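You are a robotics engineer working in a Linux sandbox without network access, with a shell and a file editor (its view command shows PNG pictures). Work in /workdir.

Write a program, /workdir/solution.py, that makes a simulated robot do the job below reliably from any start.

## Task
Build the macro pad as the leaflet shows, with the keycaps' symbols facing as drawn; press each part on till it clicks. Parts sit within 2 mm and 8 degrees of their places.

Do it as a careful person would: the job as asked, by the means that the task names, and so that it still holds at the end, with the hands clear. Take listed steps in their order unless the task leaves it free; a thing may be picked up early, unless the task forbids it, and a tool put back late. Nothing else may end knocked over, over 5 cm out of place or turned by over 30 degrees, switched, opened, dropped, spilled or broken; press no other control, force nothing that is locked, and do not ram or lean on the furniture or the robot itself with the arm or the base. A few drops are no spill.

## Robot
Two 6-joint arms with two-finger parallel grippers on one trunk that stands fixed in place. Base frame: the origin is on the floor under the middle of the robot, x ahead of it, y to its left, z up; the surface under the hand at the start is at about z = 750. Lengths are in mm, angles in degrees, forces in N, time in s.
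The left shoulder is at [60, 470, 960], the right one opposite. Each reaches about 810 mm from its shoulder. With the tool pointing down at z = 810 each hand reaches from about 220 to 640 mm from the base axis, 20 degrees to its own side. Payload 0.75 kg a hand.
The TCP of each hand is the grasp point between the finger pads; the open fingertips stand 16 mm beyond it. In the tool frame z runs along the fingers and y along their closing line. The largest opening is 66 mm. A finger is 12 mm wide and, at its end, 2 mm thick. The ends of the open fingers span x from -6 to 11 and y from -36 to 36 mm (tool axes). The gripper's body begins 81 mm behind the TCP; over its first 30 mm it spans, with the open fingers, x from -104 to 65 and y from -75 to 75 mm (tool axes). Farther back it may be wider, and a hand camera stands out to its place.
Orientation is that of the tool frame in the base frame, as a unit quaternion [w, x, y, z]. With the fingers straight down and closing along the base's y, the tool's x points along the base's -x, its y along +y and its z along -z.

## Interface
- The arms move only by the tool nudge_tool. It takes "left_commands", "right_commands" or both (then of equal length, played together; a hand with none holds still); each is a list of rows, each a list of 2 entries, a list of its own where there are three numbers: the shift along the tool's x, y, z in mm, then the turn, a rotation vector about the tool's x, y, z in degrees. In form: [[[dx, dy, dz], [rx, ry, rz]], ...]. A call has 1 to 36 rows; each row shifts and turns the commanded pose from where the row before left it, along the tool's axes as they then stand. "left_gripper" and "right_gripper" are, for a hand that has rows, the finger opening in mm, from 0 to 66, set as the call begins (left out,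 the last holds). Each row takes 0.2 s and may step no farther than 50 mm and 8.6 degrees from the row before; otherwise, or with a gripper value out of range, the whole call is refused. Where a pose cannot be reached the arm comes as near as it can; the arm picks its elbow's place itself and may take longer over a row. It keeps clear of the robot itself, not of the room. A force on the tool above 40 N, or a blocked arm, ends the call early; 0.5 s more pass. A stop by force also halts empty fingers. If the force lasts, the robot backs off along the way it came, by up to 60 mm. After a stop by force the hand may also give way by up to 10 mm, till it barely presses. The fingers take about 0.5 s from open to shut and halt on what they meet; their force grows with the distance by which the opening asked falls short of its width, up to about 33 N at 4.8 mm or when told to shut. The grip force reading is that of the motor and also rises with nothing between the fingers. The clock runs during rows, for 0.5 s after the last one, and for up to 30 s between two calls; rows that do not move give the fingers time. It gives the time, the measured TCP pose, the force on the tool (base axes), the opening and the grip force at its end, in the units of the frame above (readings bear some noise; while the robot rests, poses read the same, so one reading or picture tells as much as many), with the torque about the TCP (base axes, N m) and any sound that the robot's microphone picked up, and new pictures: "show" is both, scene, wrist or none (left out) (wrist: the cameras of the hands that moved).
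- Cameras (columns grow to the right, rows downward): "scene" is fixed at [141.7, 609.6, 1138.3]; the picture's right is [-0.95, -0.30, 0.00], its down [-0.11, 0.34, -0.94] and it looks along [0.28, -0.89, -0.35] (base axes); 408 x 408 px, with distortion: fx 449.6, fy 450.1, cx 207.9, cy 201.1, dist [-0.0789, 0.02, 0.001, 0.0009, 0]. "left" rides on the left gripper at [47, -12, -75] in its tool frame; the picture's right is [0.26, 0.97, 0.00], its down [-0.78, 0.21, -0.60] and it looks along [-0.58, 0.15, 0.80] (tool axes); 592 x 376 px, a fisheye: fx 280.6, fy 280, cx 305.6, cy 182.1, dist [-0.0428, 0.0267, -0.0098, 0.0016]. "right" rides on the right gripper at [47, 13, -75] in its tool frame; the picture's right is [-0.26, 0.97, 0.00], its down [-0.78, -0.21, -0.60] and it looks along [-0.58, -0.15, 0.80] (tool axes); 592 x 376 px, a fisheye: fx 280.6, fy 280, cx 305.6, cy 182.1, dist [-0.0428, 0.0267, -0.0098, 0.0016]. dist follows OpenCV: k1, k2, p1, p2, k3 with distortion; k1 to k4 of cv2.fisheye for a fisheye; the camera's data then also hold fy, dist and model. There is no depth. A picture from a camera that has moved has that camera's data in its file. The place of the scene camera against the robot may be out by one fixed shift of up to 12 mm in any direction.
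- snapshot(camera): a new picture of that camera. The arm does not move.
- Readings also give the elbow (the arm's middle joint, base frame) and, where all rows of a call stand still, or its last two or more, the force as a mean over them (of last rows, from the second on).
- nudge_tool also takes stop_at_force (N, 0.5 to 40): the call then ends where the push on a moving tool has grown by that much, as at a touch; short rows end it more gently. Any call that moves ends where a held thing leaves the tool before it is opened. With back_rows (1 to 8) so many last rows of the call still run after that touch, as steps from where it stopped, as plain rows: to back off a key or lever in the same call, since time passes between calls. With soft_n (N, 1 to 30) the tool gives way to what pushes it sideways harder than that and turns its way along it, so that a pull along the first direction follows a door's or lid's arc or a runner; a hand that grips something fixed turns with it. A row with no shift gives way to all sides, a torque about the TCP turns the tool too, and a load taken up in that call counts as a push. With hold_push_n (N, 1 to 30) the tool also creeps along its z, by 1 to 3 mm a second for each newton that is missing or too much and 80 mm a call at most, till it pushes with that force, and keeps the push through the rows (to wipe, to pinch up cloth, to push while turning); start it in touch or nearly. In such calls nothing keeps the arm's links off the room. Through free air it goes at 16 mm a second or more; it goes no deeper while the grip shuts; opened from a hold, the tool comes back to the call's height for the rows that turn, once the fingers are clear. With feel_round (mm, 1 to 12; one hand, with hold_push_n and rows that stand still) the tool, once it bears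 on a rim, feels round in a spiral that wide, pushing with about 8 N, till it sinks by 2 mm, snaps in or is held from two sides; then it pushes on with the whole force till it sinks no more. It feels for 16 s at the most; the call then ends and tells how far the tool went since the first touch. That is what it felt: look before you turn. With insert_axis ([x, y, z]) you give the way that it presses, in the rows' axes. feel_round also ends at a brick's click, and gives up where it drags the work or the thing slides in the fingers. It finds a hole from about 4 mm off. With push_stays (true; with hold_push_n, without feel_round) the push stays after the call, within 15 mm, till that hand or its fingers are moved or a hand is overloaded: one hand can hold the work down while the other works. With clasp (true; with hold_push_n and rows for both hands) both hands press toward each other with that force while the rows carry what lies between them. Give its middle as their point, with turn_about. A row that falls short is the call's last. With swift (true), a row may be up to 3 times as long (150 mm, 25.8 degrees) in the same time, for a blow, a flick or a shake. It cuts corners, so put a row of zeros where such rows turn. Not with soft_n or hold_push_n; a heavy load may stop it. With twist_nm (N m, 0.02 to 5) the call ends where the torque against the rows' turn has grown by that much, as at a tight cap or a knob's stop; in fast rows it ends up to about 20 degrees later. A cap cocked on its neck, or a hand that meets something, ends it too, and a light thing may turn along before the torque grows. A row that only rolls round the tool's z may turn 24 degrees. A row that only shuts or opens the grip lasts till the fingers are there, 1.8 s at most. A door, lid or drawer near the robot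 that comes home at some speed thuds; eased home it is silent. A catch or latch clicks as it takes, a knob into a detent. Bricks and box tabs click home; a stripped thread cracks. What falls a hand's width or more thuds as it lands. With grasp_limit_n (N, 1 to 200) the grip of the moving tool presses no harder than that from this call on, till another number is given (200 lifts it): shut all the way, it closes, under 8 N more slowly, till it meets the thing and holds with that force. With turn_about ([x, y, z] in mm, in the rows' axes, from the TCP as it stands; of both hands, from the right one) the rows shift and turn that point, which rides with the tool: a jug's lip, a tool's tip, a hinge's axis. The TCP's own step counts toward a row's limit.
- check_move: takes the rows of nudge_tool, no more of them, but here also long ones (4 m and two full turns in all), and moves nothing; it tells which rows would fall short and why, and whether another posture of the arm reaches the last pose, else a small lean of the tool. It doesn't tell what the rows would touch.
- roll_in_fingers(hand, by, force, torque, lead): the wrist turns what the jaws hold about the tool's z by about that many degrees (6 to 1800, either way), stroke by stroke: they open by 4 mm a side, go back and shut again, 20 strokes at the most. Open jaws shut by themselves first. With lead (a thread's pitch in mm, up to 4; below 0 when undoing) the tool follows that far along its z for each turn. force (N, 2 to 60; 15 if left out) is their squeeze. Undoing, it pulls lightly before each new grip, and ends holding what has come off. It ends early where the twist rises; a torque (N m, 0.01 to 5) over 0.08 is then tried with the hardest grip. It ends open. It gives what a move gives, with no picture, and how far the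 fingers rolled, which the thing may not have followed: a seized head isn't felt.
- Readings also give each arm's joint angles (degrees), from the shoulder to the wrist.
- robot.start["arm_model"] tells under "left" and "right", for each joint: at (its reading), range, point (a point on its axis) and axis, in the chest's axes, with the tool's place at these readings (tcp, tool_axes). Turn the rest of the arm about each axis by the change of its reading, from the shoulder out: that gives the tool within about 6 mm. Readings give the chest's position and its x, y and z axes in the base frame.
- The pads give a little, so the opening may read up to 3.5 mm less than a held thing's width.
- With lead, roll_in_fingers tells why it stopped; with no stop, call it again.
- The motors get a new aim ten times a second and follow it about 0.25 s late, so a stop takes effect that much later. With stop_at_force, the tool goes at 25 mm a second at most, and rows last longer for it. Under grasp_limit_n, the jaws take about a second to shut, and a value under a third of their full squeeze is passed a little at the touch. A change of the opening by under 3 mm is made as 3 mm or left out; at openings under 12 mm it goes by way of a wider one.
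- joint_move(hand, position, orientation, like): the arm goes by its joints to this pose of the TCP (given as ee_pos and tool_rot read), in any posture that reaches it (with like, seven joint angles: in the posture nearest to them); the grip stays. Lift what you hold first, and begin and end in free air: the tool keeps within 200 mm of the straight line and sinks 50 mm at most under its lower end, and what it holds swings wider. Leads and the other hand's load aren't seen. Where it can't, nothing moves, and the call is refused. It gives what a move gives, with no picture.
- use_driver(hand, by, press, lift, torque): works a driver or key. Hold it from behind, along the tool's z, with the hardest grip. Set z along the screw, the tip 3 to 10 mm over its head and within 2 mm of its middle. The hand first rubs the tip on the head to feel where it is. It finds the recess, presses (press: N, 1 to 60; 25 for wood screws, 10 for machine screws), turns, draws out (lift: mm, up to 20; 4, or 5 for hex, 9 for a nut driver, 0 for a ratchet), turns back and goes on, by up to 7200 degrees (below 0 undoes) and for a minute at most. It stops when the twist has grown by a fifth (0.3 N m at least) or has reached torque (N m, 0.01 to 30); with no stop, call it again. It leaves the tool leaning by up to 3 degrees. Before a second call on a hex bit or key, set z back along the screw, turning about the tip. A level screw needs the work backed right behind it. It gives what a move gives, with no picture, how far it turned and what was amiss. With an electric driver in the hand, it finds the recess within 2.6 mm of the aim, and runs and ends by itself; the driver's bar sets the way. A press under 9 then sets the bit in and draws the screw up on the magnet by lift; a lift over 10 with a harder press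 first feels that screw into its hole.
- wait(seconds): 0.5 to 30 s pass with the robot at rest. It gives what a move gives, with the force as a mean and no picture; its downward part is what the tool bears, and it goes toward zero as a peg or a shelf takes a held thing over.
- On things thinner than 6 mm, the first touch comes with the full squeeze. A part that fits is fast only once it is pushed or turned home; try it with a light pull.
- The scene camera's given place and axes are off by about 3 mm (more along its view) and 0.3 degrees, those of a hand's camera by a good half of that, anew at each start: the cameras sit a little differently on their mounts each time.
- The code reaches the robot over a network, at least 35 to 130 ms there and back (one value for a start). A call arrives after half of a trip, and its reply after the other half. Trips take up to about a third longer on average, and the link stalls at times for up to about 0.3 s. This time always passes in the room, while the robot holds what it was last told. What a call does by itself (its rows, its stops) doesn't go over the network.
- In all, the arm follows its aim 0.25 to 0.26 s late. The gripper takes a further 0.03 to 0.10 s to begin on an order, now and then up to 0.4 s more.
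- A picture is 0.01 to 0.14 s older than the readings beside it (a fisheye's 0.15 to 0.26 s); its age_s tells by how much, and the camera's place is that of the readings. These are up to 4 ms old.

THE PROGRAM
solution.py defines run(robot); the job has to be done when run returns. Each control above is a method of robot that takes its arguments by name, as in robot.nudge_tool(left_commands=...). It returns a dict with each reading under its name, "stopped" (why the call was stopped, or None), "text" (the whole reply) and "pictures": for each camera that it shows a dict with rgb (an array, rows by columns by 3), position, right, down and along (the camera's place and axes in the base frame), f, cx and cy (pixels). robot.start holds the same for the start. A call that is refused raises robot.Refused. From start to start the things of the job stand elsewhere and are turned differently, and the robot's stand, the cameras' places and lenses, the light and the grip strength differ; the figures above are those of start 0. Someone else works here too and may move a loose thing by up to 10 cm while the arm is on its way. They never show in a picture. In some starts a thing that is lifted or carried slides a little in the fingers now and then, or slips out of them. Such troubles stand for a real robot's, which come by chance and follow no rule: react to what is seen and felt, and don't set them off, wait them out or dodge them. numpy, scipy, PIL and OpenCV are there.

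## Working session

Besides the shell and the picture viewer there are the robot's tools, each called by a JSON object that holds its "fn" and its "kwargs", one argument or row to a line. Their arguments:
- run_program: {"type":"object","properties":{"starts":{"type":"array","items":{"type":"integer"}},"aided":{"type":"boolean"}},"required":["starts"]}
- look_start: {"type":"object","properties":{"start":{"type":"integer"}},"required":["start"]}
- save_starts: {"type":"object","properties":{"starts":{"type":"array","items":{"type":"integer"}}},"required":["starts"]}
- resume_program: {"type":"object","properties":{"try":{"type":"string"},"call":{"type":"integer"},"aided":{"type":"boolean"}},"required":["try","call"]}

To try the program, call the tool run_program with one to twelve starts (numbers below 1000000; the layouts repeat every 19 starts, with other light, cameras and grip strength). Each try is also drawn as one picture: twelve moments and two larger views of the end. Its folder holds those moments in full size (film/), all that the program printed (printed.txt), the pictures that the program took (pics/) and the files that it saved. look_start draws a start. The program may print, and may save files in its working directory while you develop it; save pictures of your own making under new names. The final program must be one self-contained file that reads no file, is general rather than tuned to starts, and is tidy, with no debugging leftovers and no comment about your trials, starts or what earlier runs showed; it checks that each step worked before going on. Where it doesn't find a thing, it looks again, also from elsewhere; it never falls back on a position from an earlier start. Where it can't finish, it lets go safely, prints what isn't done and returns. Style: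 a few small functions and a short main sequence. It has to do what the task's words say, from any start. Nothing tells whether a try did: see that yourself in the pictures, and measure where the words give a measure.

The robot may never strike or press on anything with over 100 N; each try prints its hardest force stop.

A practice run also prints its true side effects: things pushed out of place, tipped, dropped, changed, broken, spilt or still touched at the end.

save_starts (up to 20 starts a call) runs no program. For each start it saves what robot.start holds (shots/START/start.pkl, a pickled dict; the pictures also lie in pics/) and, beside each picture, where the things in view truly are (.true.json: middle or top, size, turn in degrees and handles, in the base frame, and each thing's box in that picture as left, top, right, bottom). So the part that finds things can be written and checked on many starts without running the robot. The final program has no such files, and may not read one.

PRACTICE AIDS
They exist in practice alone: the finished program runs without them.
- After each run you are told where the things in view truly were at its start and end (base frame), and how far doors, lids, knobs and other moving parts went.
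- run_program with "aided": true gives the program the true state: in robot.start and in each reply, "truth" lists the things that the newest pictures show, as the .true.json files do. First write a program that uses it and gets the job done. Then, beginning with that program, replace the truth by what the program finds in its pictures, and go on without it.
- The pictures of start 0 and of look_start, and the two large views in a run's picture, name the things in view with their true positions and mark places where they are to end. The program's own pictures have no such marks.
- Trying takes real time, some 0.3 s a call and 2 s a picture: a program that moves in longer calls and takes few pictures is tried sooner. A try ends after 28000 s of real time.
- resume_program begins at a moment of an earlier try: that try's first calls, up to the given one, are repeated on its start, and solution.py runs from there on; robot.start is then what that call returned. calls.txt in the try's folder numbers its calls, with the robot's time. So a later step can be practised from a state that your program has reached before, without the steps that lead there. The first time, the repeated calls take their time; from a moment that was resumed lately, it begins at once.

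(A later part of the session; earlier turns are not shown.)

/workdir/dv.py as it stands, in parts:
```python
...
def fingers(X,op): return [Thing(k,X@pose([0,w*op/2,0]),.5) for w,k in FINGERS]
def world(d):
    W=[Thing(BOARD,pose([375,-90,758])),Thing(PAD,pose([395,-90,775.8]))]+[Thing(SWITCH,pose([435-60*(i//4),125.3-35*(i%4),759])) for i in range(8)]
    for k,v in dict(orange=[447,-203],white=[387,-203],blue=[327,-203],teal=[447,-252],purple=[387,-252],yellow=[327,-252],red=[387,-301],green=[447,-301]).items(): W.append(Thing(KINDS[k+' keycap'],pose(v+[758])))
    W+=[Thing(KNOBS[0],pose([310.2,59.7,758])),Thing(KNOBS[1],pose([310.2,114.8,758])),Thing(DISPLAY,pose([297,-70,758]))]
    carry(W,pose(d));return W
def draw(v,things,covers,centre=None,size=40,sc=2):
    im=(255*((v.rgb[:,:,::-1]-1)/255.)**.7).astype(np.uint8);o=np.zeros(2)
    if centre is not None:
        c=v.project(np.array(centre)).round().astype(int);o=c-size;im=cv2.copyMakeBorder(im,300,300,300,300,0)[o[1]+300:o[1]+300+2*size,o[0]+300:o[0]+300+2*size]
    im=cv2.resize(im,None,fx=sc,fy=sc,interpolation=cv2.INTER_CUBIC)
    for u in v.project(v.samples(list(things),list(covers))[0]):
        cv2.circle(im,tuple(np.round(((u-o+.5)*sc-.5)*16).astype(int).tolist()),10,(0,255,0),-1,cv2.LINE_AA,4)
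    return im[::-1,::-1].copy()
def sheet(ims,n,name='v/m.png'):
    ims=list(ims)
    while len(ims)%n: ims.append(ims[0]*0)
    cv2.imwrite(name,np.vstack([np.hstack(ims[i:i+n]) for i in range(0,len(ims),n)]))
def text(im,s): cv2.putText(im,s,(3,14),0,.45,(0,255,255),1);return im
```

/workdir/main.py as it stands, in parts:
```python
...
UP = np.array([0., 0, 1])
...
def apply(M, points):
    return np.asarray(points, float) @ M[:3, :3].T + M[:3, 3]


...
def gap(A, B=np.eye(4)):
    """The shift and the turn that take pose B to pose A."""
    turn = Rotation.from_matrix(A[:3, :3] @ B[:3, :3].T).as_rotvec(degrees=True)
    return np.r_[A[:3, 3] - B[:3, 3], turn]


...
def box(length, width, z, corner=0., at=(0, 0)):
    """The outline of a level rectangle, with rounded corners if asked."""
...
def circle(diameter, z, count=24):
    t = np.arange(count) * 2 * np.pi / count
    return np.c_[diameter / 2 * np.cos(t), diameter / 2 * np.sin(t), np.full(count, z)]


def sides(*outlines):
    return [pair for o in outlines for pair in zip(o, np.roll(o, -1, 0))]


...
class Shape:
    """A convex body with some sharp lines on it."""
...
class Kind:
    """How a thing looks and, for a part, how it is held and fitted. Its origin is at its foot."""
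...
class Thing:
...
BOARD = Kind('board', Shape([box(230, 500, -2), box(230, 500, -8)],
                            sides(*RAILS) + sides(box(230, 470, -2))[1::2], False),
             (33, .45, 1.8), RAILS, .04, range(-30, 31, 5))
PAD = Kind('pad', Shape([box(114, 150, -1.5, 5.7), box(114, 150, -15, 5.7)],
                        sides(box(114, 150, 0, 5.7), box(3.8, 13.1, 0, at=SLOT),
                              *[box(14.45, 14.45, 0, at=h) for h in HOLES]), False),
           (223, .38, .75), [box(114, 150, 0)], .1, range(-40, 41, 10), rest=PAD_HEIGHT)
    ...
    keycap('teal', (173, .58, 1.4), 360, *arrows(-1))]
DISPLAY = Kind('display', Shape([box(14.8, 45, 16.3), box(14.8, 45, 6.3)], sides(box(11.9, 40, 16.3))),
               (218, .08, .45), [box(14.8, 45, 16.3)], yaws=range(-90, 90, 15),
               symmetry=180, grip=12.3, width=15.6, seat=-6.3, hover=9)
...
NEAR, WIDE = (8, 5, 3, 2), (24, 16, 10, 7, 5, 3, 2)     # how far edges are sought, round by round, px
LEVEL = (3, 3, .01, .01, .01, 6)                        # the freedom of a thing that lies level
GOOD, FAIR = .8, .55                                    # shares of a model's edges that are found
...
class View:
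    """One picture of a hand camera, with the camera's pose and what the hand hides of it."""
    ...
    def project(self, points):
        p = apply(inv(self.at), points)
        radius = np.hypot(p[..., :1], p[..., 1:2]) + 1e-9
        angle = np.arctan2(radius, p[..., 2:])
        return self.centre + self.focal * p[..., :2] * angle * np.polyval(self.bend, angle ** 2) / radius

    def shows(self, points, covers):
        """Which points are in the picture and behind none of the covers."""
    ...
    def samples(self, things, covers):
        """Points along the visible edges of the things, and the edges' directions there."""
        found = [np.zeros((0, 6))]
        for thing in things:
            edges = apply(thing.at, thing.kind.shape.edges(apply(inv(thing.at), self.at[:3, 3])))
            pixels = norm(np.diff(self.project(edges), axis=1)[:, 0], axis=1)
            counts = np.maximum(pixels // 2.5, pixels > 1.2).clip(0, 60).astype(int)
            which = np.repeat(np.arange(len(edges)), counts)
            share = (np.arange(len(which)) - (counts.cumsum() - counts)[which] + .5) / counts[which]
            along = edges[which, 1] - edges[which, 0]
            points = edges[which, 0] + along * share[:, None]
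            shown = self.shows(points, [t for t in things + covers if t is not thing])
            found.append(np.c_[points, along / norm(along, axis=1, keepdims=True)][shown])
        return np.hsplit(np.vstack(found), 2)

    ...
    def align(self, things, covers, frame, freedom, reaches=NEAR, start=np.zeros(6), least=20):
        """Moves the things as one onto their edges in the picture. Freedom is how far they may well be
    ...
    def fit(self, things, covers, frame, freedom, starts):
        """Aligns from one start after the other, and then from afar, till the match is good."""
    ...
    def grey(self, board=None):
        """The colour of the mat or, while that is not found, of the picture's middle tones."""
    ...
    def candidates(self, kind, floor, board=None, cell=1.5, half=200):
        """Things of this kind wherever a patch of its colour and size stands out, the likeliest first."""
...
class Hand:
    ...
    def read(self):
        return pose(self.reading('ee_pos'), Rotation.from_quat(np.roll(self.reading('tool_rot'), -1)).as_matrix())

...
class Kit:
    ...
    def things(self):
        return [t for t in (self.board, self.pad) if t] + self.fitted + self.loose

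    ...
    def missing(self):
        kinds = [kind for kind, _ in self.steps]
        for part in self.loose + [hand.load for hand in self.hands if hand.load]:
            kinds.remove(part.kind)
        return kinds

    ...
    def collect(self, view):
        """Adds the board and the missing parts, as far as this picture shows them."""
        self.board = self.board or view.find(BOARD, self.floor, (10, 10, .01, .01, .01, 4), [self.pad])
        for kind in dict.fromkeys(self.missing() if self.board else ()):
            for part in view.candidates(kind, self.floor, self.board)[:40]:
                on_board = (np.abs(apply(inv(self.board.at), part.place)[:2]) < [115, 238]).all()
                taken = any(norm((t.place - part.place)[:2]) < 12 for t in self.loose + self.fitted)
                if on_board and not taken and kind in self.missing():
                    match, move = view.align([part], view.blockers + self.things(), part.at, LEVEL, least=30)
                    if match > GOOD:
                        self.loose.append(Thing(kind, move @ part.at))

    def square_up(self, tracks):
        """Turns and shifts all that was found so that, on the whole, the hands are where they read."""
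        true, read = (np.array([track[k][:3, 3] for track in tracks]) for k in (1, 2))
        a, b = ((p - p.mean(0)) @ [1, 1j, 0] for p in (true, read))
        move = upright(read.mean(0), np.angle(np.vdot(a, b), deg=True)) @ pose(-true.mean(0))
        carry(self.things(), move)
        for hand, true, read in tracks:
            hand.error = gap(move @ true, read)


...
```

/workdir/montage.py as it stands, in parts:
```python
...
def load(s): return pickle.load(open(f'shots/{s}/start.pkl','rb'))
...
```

View /workdir/v/m.png

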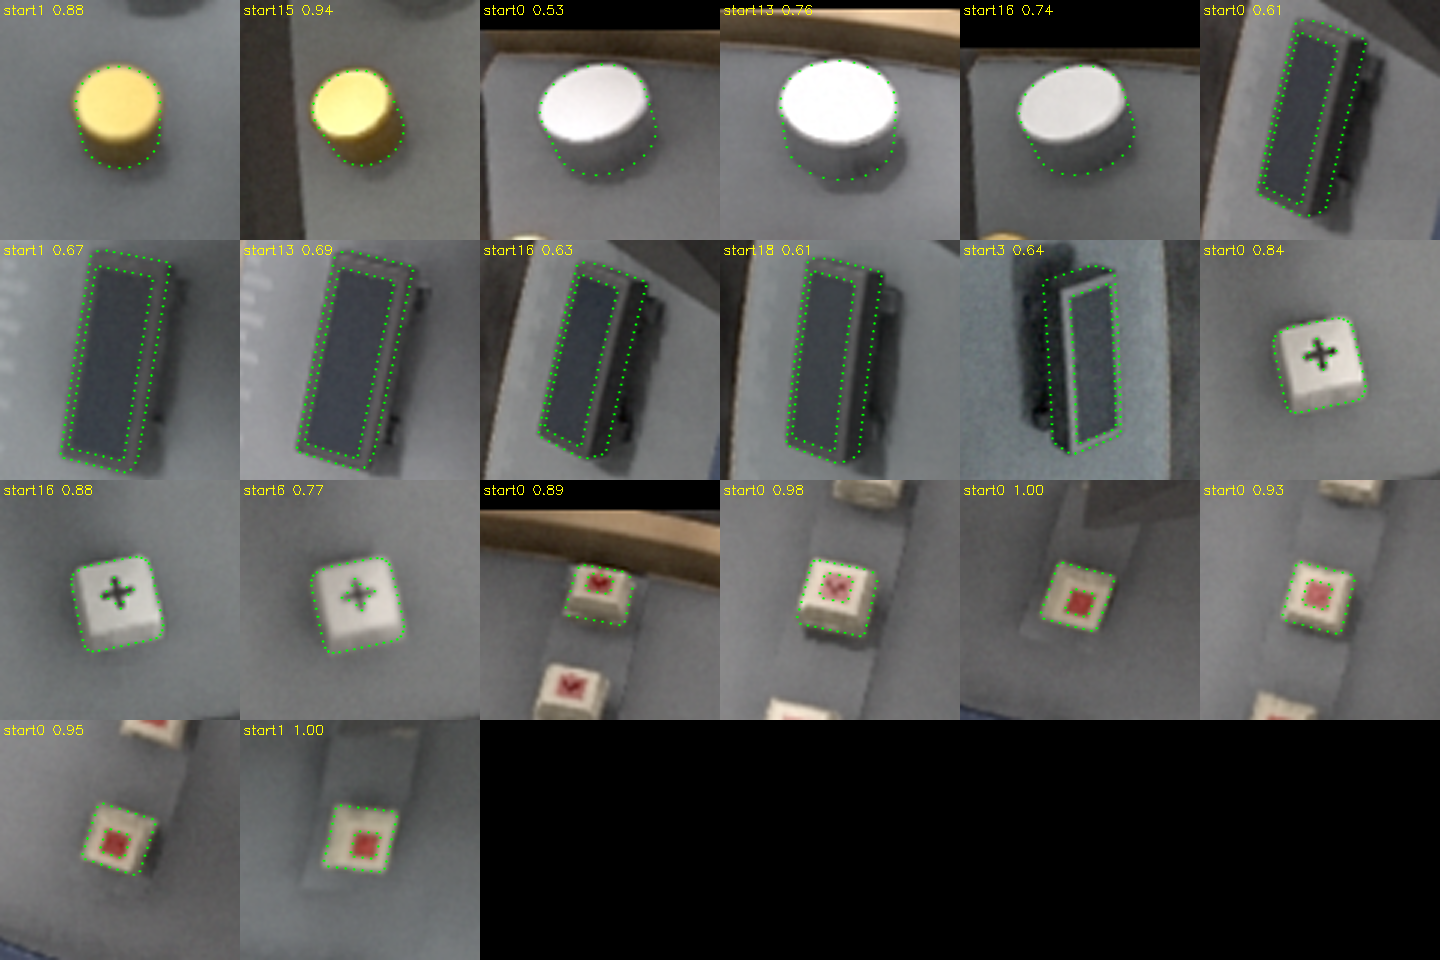

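```bash
cd /workdir && cat > t15.py <<'E'
from dv import *
DS=pickle.load(open('ds.pkl','rb'));V=[]
for o in DS:
    if o['tag'] not in('B','B2','C','C2','D','D2') or o['q']<.7: continue
    v=View(o['pic'],o['Xt']@o['M'],fingers(o['Xt'],o['open']));V.append((v,world(o['d'])))
def score(idx,shape):
    Q=[];E=[]
    for v,W in V:
        t=W[idx]
        if not v.shows(apply(t.at,t.kind.shape.solid),v.blockers).all(): continue
        q,D=v.align([Thing(Kind('',shape),t.at)],v.blockers,t.at,LEVEL,(5,3,2));Q.append(q);E.append(norm(gap(D@t.at,t.at)[:2]))
    return np.percentile(Q,[0,10,50]),np.mean(Q).round(3),np.median(E).round(2)
for idx,d0,h0 in((18,18.8,17),(19,28.7,17.4)):
    S=world([0,0,0])[idx].kind.shape;print('now',score(idx,S))
    for d in(-1.4,-1,-.6,-.2):
        for h in(-1,0,1): print(idx,d0+d,h0+h,score(idx,Shape([S.solid],sides(circle(d0+d,h0+h)),False)))
S=DISPLAY.shape
for a,b,c,d,z in [(11.9,40,14.8,45,16.3),(11.9,40,15.4,45.5,16.3),(11.9,40,16,46,16.3),(11.3,39.5,15.4,45,16.3),(11.3,39.5,14.8,45,16.3),(11.9,40,15.4,45,15.3),(11.9,40,15.4,45,17.3)]:
    print(a,b,c,d,z,score(20,Shape([S.solid],sides(box(a,b,z),box(c,d,z)),False)),score(20,Shape([S.solid],sides(box(a,b,z)),False)))
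E
python3 t15.py
```

```text
now (array([0.75, 0.81, 0.89]), np.float64(0.882), np.float64(0.17))
18 17.400000000000002 16 (array([0.33, 0.33, 0.42]), np.float64(0.408), np.float64(0.79))
18 17.400000000000002 17 (array([0.12, 0.33, 0.4 ]), np.float64(0.394), np.float64(0.36))
18 17.400000000000002 18 (array([0.25, 0.33, 0.46]), np.float64(0.439), np.float64(0.58))
18 17.8 16 (array([0.33, 0.38, 0.48]), np.float64(0.489), np.float64(0.48))
18 17.8 17 (array([0.25, 0.42, 0.52]), np.float64(0.535), np.float64(0.42))
18 17.8 18 (array([0.29, 0.42, 0.52]), np.float64(0.592), np.float64(0.85))
18 18.2 16 (array([0.29, 0.33, 0.62]), np.float64(0.646), np.float64(0.48))
18 18.2 17 (array([0.38, 0.46, 0.65]), np.float64(0.701), np.float64(0.56))
18 18.2 18 (array([0.46, 0.5 , 0.67]), np.float64(0.739), np.float64(1.01))
18 18.6 16 (array([0.25, 0.41, 0.79]), np.float64(0.744), np.float64(0.35))
18 18.6 17 (array([0.42, 0.5 , 0.83]), np.float64(0.788), np.float64(0.59))
18 18.6 18 (array([0.42, 0.46, 0.92]), np.float64(0.807), np.float64(1.12))
now (array([0.53, 0.56, 0.68]), np.float64(0.683), np.float64(0.18))
19 27.3 16.4 (array([0.21, 0.29, 0.38]), np.float64(0.375), np.float64(0.88))
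19 27.3 17.4 (array([0.33, 0.38, 0.44]), np.float64(0.442), np.float64(0.45))
19 27.3 18.4 (array([0.25, 0.41, 0.46]), np.float64(0.474), np.float64(0.49))
19 27.7 16.4 (array([0.21, 0.31, 0.43]), np.float64(0.432), np.float64(0.76))
19 27.7 17.4 (array([0.08, 0.33, 0.5 ]), np.float64(0.485), np.float64(0.63))
19 27.7 18.4 (array([0.38, 0.44, 0.58]), np.float64(0.593), np.float64(1.01))
19 28.099999999999998 16.4 (array([0.29, 0.46, 0.58]), np.float64(0.598), np.float64(0.59))
19 28.099999999999998 17.4 (array([0.42, 0.5 , 0.68]), np.float64(0.693), np.float64(0.88))
19 28.099999999999998 18.4 (array([0.5 , 0.58, 0.81]), np.float64(0.763), np.float64(1.2))
19 28.5 16.4 (array([0.5 , 0.6 , 0.83]), np.float64(0.812), np.float64(0.39))
19 28.5 17.4 (array([0.52, 0.65, 0.91]), np.float64(0.844), np.float64(0.79))
19 28.5 18.4 (array([0.56, 0.69, 0.92]), np.float64(0.885), np.float64(1.23))
11.9 40 14.8 45 16.3 (array([0.46, 0.51, 0.58]), np.float64(0.587), np.float64(0.28)) (array([0.34, 0.49, 0.62]), np.float64(0.682), np.float64(0.25))
11.9 40 15.4 45.5 16.3 (array([0.33, 0.49, 0.62]), np.float64(0.648), np.float64(0.31)) (array([0.34, 0.49, 0.62]), np.float64(0.682), np.float64(0.25))
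11.9 40 16 46 16.3 (array([0.38, 0.54, 0.76]), np.float64(0.727), np.float64(0.44)) (array([0.34, 0.49, 0.62]), np.float64(0.682), np.float64(0.25))
11.3 39.5 15.4 45 16.3 (array([0.27, 0.4 , 0.71]), np.float64(0.67), np.float64(0.27)) (array([0.4, 0.5, 0.6]), np.float64(0.68), np.float64(0.26))
11.3 39.5 14.8 45 16.3 (array([0.43, 0.45, 0.56]), np.float64(0.56), np.float64(0.35)) (array([0.4, 0.5, 0.6]), np.float64(0.68), np.float64(0.26))
11.9 40 15.4 45 15.3 (array([0.28, 0.49, 0.61]), np.float64(0.633), np.float64(0.46)) (array([0.39, 0.45, 0.6 ]), np.float64(0.682), np.float64(0.77))
11.9 40 15.4 45 17.3 (array([0.33, 0.48, 0.64]), np.float64(0.657), np.float64(0.76)) (array([0.39, 0.5 , 0.61]), np.float64(0.681), np.float64(0.56))
```

```bash
cd /workdir && python3 - <<'E'
s=open('main.py').read()
s=s.replace("Shape([box(14.8, 45, 16.3), box(14.8, 45, 6.3)], sides(box(11.9, 40, 16.3))),","Shape([box(15.8, 46, 16.3), box(15.8, 46, 6.3)],\n                                sides(box(11.6, 39.8, 16.3), box(16, 46, 16.3)), False),")
s=s.replace(".clip(0, 60).astype(int)",".clip(0, 150).astype(int)")
old=s[s.index("        for kind in dict.fromkeys(self.missing() if self.board else ()):"):s.index("    def square_up")]
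new='''        fits = []
        for kind in dict.fromkeys(self.missing() if self.board else ()):
            for part in filter(self.has_room_for, view.candidates(kind, self.floor, self.board)[:40]):
                match, move = view.align([part], view.blockers + self.things(), part.at, LEVEL, least=30)
                fits.append((match, Thing(kind, move @ part.at)))
        for match, part in sorted(fits, key=lambda fit: -fit[0]):
            whole = view.shows(apply(part.at, part.kind.shape.solid), view.blockers).mean() > .9
            if match > FAIR and whole and part.kind in self.missing() and self.has_room_for(part):
                self.loose.append(part)

    def has_room_for(self, part):
        on_board = (np.abs(apply(inv(self.board.at), part.place)[:2]) < [115, 238]).all()
        return on_board and all(norm((t.place - part.place)[:2]) > 13 for t in self.loose + self.fitted)

'''
s=s.replace(old,new)
open('main.py','w').write(s)
E
python3 t13.py
```

```text
start0 l B [-0.02 -0.26 -0.06] 3 missed ['s6', 's7', 'gold'] bad [] 0.8
start0 l C [-0.09 -0.23 -0.01] 5 missed ['s4', 'gold', 'silver'] bad [] 0.9
start0 l C2 [-25.08  -0.19   0.16] 7 missed [] bad [] 0.9
start0 r B [-0.18  0.56  0.05] 5 missed ['display'] bad [] 0.9
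start0 r C [-0.25  0.4   0.1 ] 6 missed [] bad [] 0.9
start0 r C2 [ 0.2   0.02 -0.04] 5 missed [] bad [] 0.8
start1 l B [ 0.53 -0.28  0.05] 2 missed ['gold', 'display'] bad [] 0.8
start1 l C [ 0.46 -0.4   0.08] 6 missed ['gold'] bad [] 0.9
start1 l C2 [-0.56 -0.34 -0.05] 7 missed [] bad [] 0.9
start1 r B [-0.19  0.87 -0.02] 2 missed ['display'] bad [] 0.8
start1 r C [-0.25  0.57  0.08] 5 missed ['purple'] bad [] 0.9
start1 r C2 [ 0.   -0.17  0.02] 5 missed [] bad [] 0.9
start13 l B [ 0.48 -0.11  0.  ] 2 missed ['gold'] bad [] 0.8
start13 l C [ 0.05 -0.23  0.01] 6 missed [] bad [] 0.9
start13 l C2 [-25.31  -0.21   0.11] 7 missed [] bad [] 0.9
start13 r B [ 0.06  0.58 -0.09] 2 missed ['display'] bad [] 0.9
start13 r C [-0.35  0.68  0.1 ] 6 missed [] bad [] 0.9
start13 r C2 [-0.24 -0.03  0.06] 5 missed [] bad [] 0.9
start15 l B [ 0.27 -0.09 -0.03] 5 missed ['gold'] bad [] 0.9
start15 l C [ 0.04 -0.23  0.01] 8 missed ['gold'] bad [] 0.9
start15 l C2 [-0.29 -0.25 -0.04] 7 missed [] bad [] 0.9
start15 r B [-0.52  0.55  0.12] 5 missed ['display'] bad [] 0.9
start15 r C [-0.18  0.44  0.02] 6 missed [] bad [] 0.9
start15 r C2 [-25.27   0.    -0.06] 4 missed [] bad [] 0.9
start16 l B [-0.06 -0.15 -0.03] 6 missed [] bad [] 0.8
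start16 l C [-0.07 -0.23  0.03] 8 missed ['gold'] bad [('display', 'display', np.float64(3.7), 0)] 0.9
start16 l C2 [-0.13 -0.16 -0.02] 8 missed [] bad [] 0.9
start16 r B [-0.05  0.67  0.02] 5 missed ['display'] bad [] 0.9
start16 r C [-0.26  0.4   0.07] 6 missed [] bad [] 0.9
start16 r C2 [ 0.08 -0.05 -0.01] 5 missed [] bad [] 0.9
start18 l B [-0.01 -0.19 -0.01] 5 missed ['s6', 's7', 'silver'] bad [] 0.8
start18 l C [ 0.07 -0.25  0.07] 8 missed [] bad [] 0.9
start18 l C2 [-0.45 -0.31 -0.02] 6 missed ['silver'] bad [] 0.8
start18 r B [-0.2   0.59  0.03] 5 missed ['display'] bad [] 0.9
start18 r C [-0.44  0.43  0.2 ] 5 missed ['purple'] bad [] 0.9
start18 r C2 [ 0.27 -0.18 -0.05] 6 missed [] bad [] 0.9
start3 l B [ 0.08 -0.1   0.  ] 5 missed ['s6', 's7'] bad [] 0.8
start3 l C [ 0.06 -0.33 -0.01] 7 missed ['gold'] bad [] 0.9
start3 l C2 [-0.1  -0.26  0.  ] 5 missed [] bad [] 0.9
start3 r B [-0.24  0.59  0.08] 5 missed ['display'] bad [] 0.9
start3 r C [-0.13  0.54  0.02] 6 missed [] bad [] 0.9
start3 r C2 [ 0.11 -0.   -0.02] 5 missed [] bad [] 0.9
start6 l B [ 0.06 -0.26 -0.01] 5 missed ['s6', 's7'] bad [] 0.8
start6 l C [ 0.13 -0.24  0.04] 7 missed ['silver'] bad [] 0.9
start6 l C2 [-0.35 -0.38  0.01] 6 missed ['silver'] bad [] 0.9
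start6 r B [-0.36  1.    0.26] 5 missed ['display'] bad [] 0.9
start6 r C [ 0.08  0.75 -0.03] 5 missed ['purple'] bad [] 0.9
start6 r C2 [ 0.31 -0.17 -0.03] 5 missed [] bad [] 0.9
```

```bash
cd /workdir && cat > t16.py <<'E'
from dv import *
DS=pickle.load(open('ds.pkl','rb'));G={(o['run'][4:],o['h'][0],o['tag']):o for o in DS}
def view(k): o=G[k];return View(o['pic'],o['Xt']@o['M'],fingers(o['Xt'],o['open'])),world(o['d'])
ims=[]
for k in [('start0','l','C2'),('start15','r','C2')]:
    v,W=view(k);C=v.candidates(BOARD,758)
    for t in C[:10]+[W[0]]:
        q,D=v.align([t],v.blockers+[W[1]],t.at,(10,10,.01,.01,.01,4),WIDE);print(gap(t.at,W[0].at)[[0,1,5]],round(q,2),gap(D@t.at,W[0].at)[[0,1,5]])
        if abs(gap(D@t.at,W[0].at)[0]+25)<2: bad=Thing(BOARD,D@t.at)
    ims.append(draw(v,[bad],v.blockers,sc=1.3))
sheet(ims,2)
for k,i in [(('start1','r','C'),14),(('start18','r','C'),14),(('start6','r','C'),14),(('start0','l','C'),18),(('start15','l','C'),18),(('start0','l','C'),6),(('start0','l','B'),8),(('start0','l','C'),19),(('start6','l','C2'),19),(('start0','r','B'),20),(('start16','r','B'),20)]:
    v,W=view(k);t=W[i];g=v.grey(W[0]);u=v.project(apply(t.at,t.kind.patches[0]*[.4,.4,1])).round().astype(int);c=np.median(v.rgb[u[:,1],u[:,0]],0)/g
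    t.kind.contrast=.1;C=[x for x in v.candidates(t.kind,758,W[0]) if norm(x.place-t.place)<8]
    print(k,t.kind.name,cv2.cvtColor(np.float32([[c]]),cv2.COLOR_RGB2HSV)[0,0],len(C),[round(v.align([x],v.blockers,x.at,LEVEL)[0],2) for x in C[:3]],v.align([t],v.blockers,t.at,LEVEL)[0])
E
python3 t16.py
```

```text
[22.19 -0.97  0.  ] 0.71 [33.88 -0.11  0.06]
[ 22.19 488.03   0.  ] 0.74 [ 18.54 487.88   0.07]
[-15.31  -0.97   0.  ] 0.86 [-25.08  -0.19   0.16]
[-15.31 488.03   0.  ] 0.83 [-25.33 487.82   0.06]
[-45.31  -0.97   0.  ] 0.73 [-44.14  -0.21   0.09]
[-45.31 488.03   0.  ] 0.83 [-25.36 487.82   0.07]
[-72.31   5.03  -5.  ] 0.71 [-60.78  -0.23   0.08]
[-30.31 491.03  -5.  ] 0.83 [-25.33 487.83   0.06]
[-57.31   3.53  -5.  ] 0.73 [-44.22  -0.2    0.07]
[-15.31 489.53  -5.  ] 0.83 [-25.34 487.83   0.06]
[0. 0. 0.] 1.0 [-0.05 -0.16  0.02]
[  22.01 -487.23    0.  ] 0.69 [   4.42 -488.02   -0.04]
[22.01  1.77  0.  ] 0.81 [33.25 -0.03 -0.03]
[  32.51 -487.23    0.  ] 0.7 [  25.89 -488.04   -0.04]
[32.51  1.77  0.  ] 0.81 [33.25 -0.03 -0.03]
[ -75.49 -482.73   -5.  ] 0.73 [ -41.02 -487.99   -0.05]
[-33.49   3.27  -5.  ] 0.89 [-25.27   0.    -0.06]
[   7.01 -490.23   -5.  ] 0.69 [   4.37 -488.02   -0.04]
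[49.01 -4.23 -5.  ] 0.79 [35.9  -0.05 -0.05]
[-75.49  -4.23   5.  ] 0.7 [-51.14   0.    -0.03]
[ -33.49 -490.23    5.  ] 0.72 [ -40.91 -487.99   -0.03]
[0. 0. 0.] 1.0 [ 0.06 -0.01 -0.02]
('start1', 'r', 'C') purple keycap [276.87   0.49   1.46] 3 [np.float64(0.48), np.float64(0.34), np.float64(0.3)] 0.5
('start18', 'r', 'C') purple keycap [278.45   0.5    1.45] 3 [np.float64(0.52), np.float64(0.39), np.float64(0.32)] 0.5227272727272727
('start6', 'r', 'C') purple keycap [276.07   0.5    1.46] 3 [np.float64(0.45), np.float64(0.39), np.float64(0.37)] 0.4772727272727273
('start0', 'l', 'C') small knob [43.86  0.6   3.09] 1 [np.float64(0.86)] 0.8214285714285714
('start15', 'l', 'C') small knob [43.76  0.63  3.05] 1 [np.float64(0.75)] 0.7857142857142857
('start0', 'l', 'C') switch [4.39 0.51 1.9 ] 3 [np.float64(0.98), np.float64(0.5), np.float64(0.35)] 0.975
('start0', 'l', 'B') switch [4.99 0.46 1.98] 3 [np.float64(1.0), np.float64(0.42), np.float64(0.38)] 1.0
('start0', 'l', 'C') large knob [202.59   0.03   3.28] 1 [np.float64(0.67)] 0.7
('start6', 'l', 'C2') large knob [354.78   0.04   2.29] 1 [np.float64(0.82)] 0.8214285714285714
('start0', 'r', 'B') display [34.66  0.1   1.33] 0 [] 0.7078651685393258
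('start16', 'r', 'B') display [29.87  0.09  1.16] 0 [] 0.6853932584269663
```

View /workdir/v/m.png

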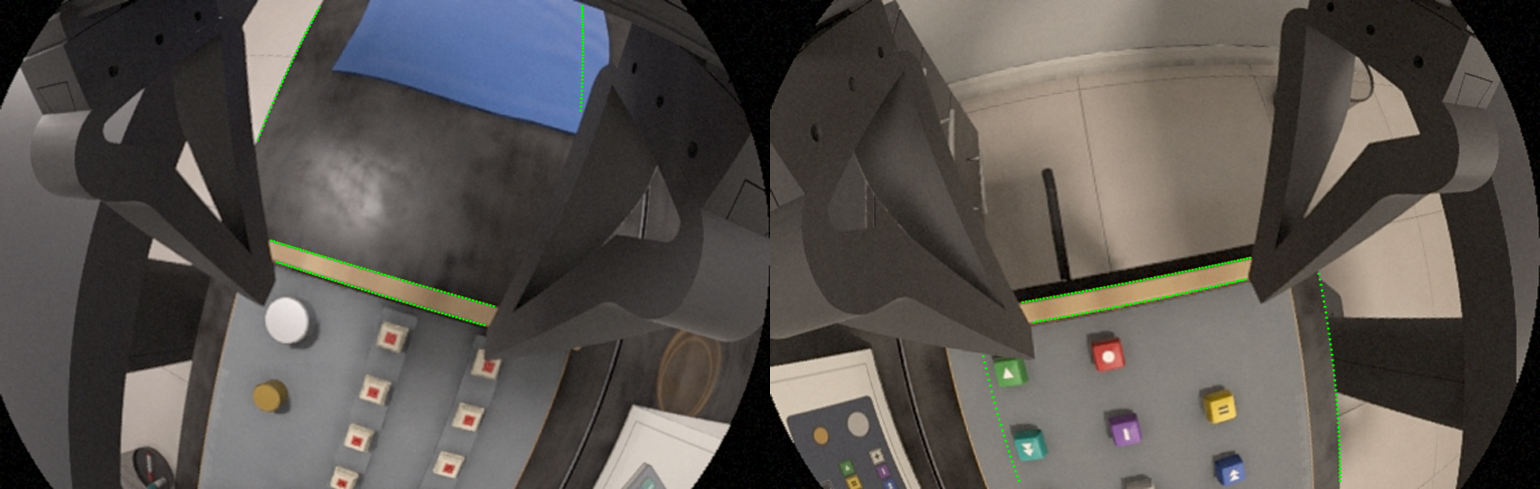

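```bash
cd /workdir && cat > t17.py <<'E'
from dv import *
DS=pickle.load(open('ds.pkl','rb'));G={(o['run'][4:],o['h'][0],o['tag']):o for o in DS}
def view(k): o=G[k];return View(o['pic'],o['Xt']@o['M'],fingers(o['Xt'],o['open'])),world(o['d'])
ims=[]
for k in [('start1','r','C'),('start18','r','C'),('start6','r','C'),('start6','r','B2'),('start0','r','C2')]:
  for i in (14,12,15):
    v,W=view(k);t=W[i];q,D=v.align([t],v.blockers,t.at,LEVEL)
    ims.append(text(draw(v,[Thing(t.kind,D@t.at)],v.blockers,t.place+8*UP,22,7),f'{k} {q:.2f}'))
sheet([ims[j*3+i] for i in range(3) for j in range(5)],5)
E
python3 t17.py
```

```text
(no output)
```

View /workdir/v/m.png

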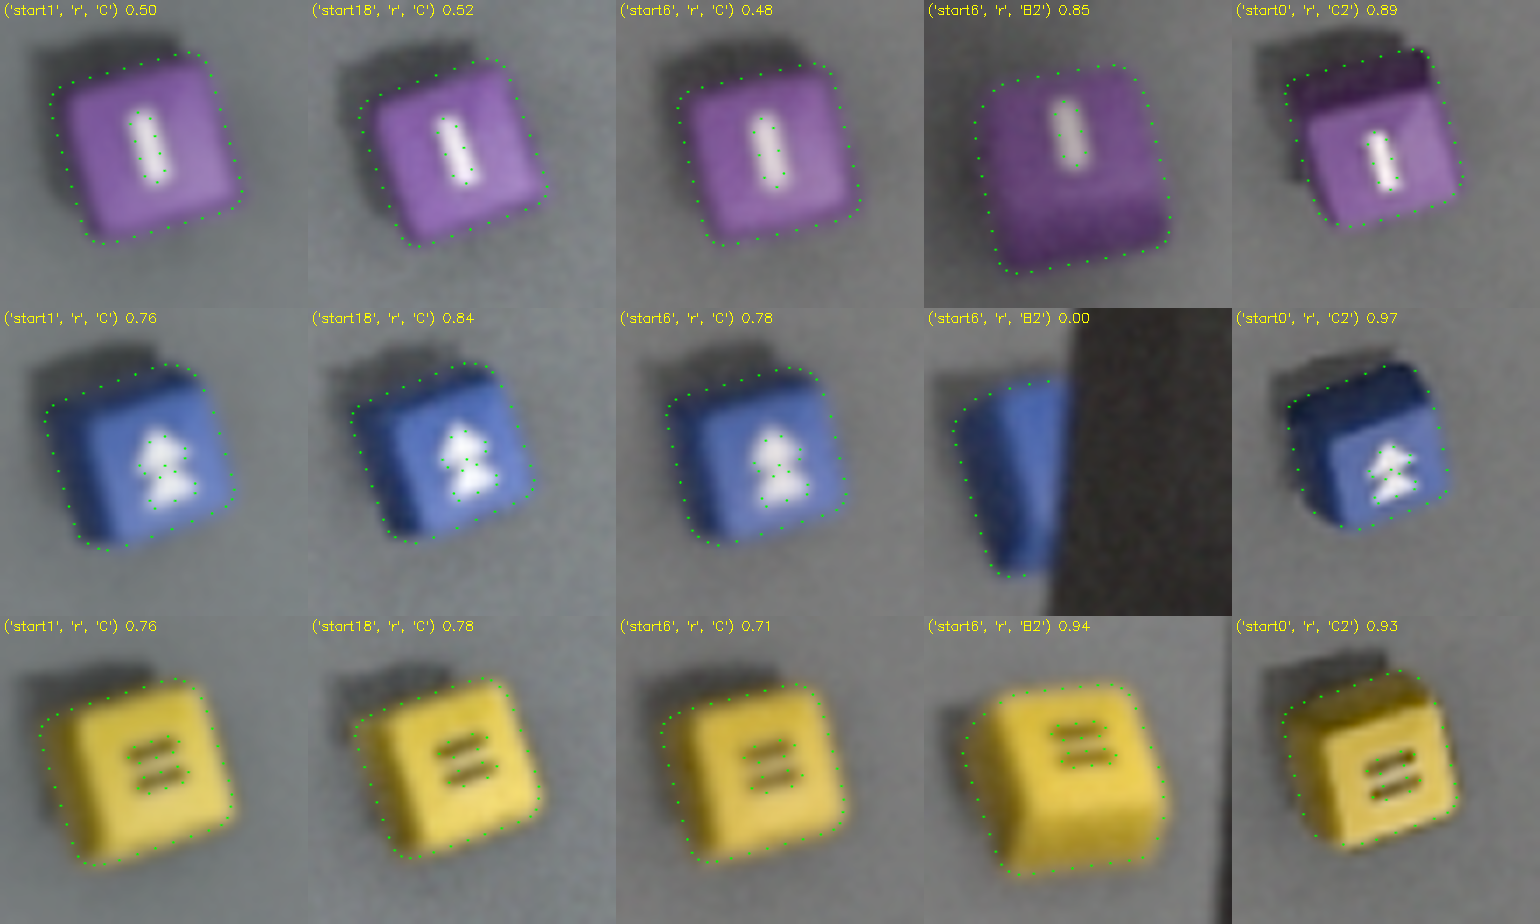

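```bash
cd /workdir && cat > t18.py <<'E'
from dv import *
DS=pickle.load(open('ds.pkl','rb'));V=[]
for o in DS:
    if o['tag'] not in('B','B2','C','C2') or o['q']<.7: continue
    v=View(o['pic'],o['Xt']@o['M'],fingers(o['Xt'],o['open']));V.append((v,world(o['d'])))
def ev(name):
    Q={};E={}
    for v,W in V:
        for t in W:
            if t.kind not in(BOARD,PAD) and not v.shows(apply(t.at,t.kind.shape.solid),v.blockers).all(): continue
            q,D=v.align([t],v.blockers+[w for w in W if w is not t and t.kind in(BOARD,PAD)],t.at,LEVEL,start=np.array([.7,-.7,0,0,0,0]))
            if q: n=t.kind.name.split()[0];n='col' if n in('red','orange','green','teal','blue') else n;Q.setdefault(n,[]).append(q);E.setdefault(n,[]).append(norm(gap(D@t.at,t.at)[:2]))
    print(name.ljust(14),' '.join(f'{k[:4]} {np.percentile(Q[k],5):.2f}/{np.mean(Q[k]):.2f}/{np.mean(E[k]):.2f}' for k in sorted(Q)))
ev('now')
for a,b,c in[(1,100,8),(1,160,8),(.6,100,8),(.6,160,20),(1,250,30),(.7,130,3),(.5,200,10)]:
    for v,W in V:
        L=np.log(v.rgb+c);v.tones=cv2.GaussianBlur(a*16*np.sqrt(v.rgb+3).mean(2,keepdims=True)+b*(L-L.mean(2,keepdims=True)),(0,0),.7)
    ev(str((a,b,c)))
E
python3 t18.py
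```

```text
now            boar 0.88/0.98/0.45 col 0.75/0.90/0.11 disp 0.45/0.73/0.59 larg 0.57/0.70/0.29 pad 0.77/0.94/0.21 purp 0.51/0.76/0.16 smal 0.79/0.90/0.15 swit 0.77/0.91/0.14 whit 0.73/0.80/0.11 yell 0.75/0.89/0.17
(1, 100, 8)    boar 0.82/0.97/0.44 col 0.76/0.90/0.14 disp 0.48/0.73/0.60 larg 0.57/0.70/0.29 pad 0.74/0.92/0.23 purp 0.40/0.74/0.18 smal 0.80/0.90/0.19 swit 0.74/0.91/0.14 whit 0.73/0.79/0.10 yell 0.68/0.83/0.20
(1, 160, 8)    boar 0.89/0.98/0.44 col 0.70/0.87/0.21 disp 0.45/0.73/0.60 larg 0.56/0.70/0.29 pad 0.75/0.93/0.23 purp 0.63/0.83/0.09 smal 0.79/0.92/0.12 swit 0.70/0.90/0.15 whit 0.73/0.80/0.10 yell 0.72/0.82/0.24
(0.6, 100, 8)  boar 0.89/0.98/0.44 col 0.68/0.87/0.23 disp 0.44/0.71/0.53 larg 0.56/0.68/0.22 pad 0.71/0.93/0.24 purp 0.66/0.84/0.09 smal 0.79/0.92/0.12 swit 0.71/0.90/0.16 whit 0.73/0.79/0.11 yell 0.71/0.82/0.25
(0.6, 160, 20) boar 0.93/0.98/0.44 col 0.64/0.86/0.24 disp 0.41/0.72/0.52 larg 0.56/0.68/0.22 pad 0.73/0.94/0.24 purp 0.74/0.88/0.10 smal 0.75/0.91/0.12 swit 0.76/0.91/0.15 whit 0.73/0.79/0.10 yell 0.71/0.84/0.29
(1, 250, 30)   boar 0.92/0.98/0.44 col 0.68/0.88/0.19 disp 0.49/0.73/0.59 larg 0.56/0.70/0.29 pad 0.76/0.94/0.23 purp 0.65/0.84/0.09 smal 0.79/0.92/0.10 swit 0.75/0.91/0.14 whit 0.73/0.80/0.10 yell 0.75/0.88/0.24
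(0.7, 130, 3)  boar 0.93/0.98/0.45 col 0.64/0.84/0.28 disp 0.43/0.72/0.64 larg 0.57/0.69/0.24 pad 0.72/0.92/0.24 purp 0.76/0.88/0.11 smal 0.82/0.92/0.14 swit 0.67/0.89/0.16 whit 0.73/0.79/0.10 yell 0.65/0.77/0.29
(0.5, 200, 10) boar 0.67/0.94/0.42 col 0.61/0.80/0.33 disp 0.44/0.73/0.51 larg 0.56/0.67/0.20 pad 0.74/0.86/0.39 purp 0.73/0.88/0.13 smal 0.57/0.79/0.35 swit 0.65/0.88/0.15 whit 0.74/0.81/0.10 yell 0.61/0.76/0.50
```

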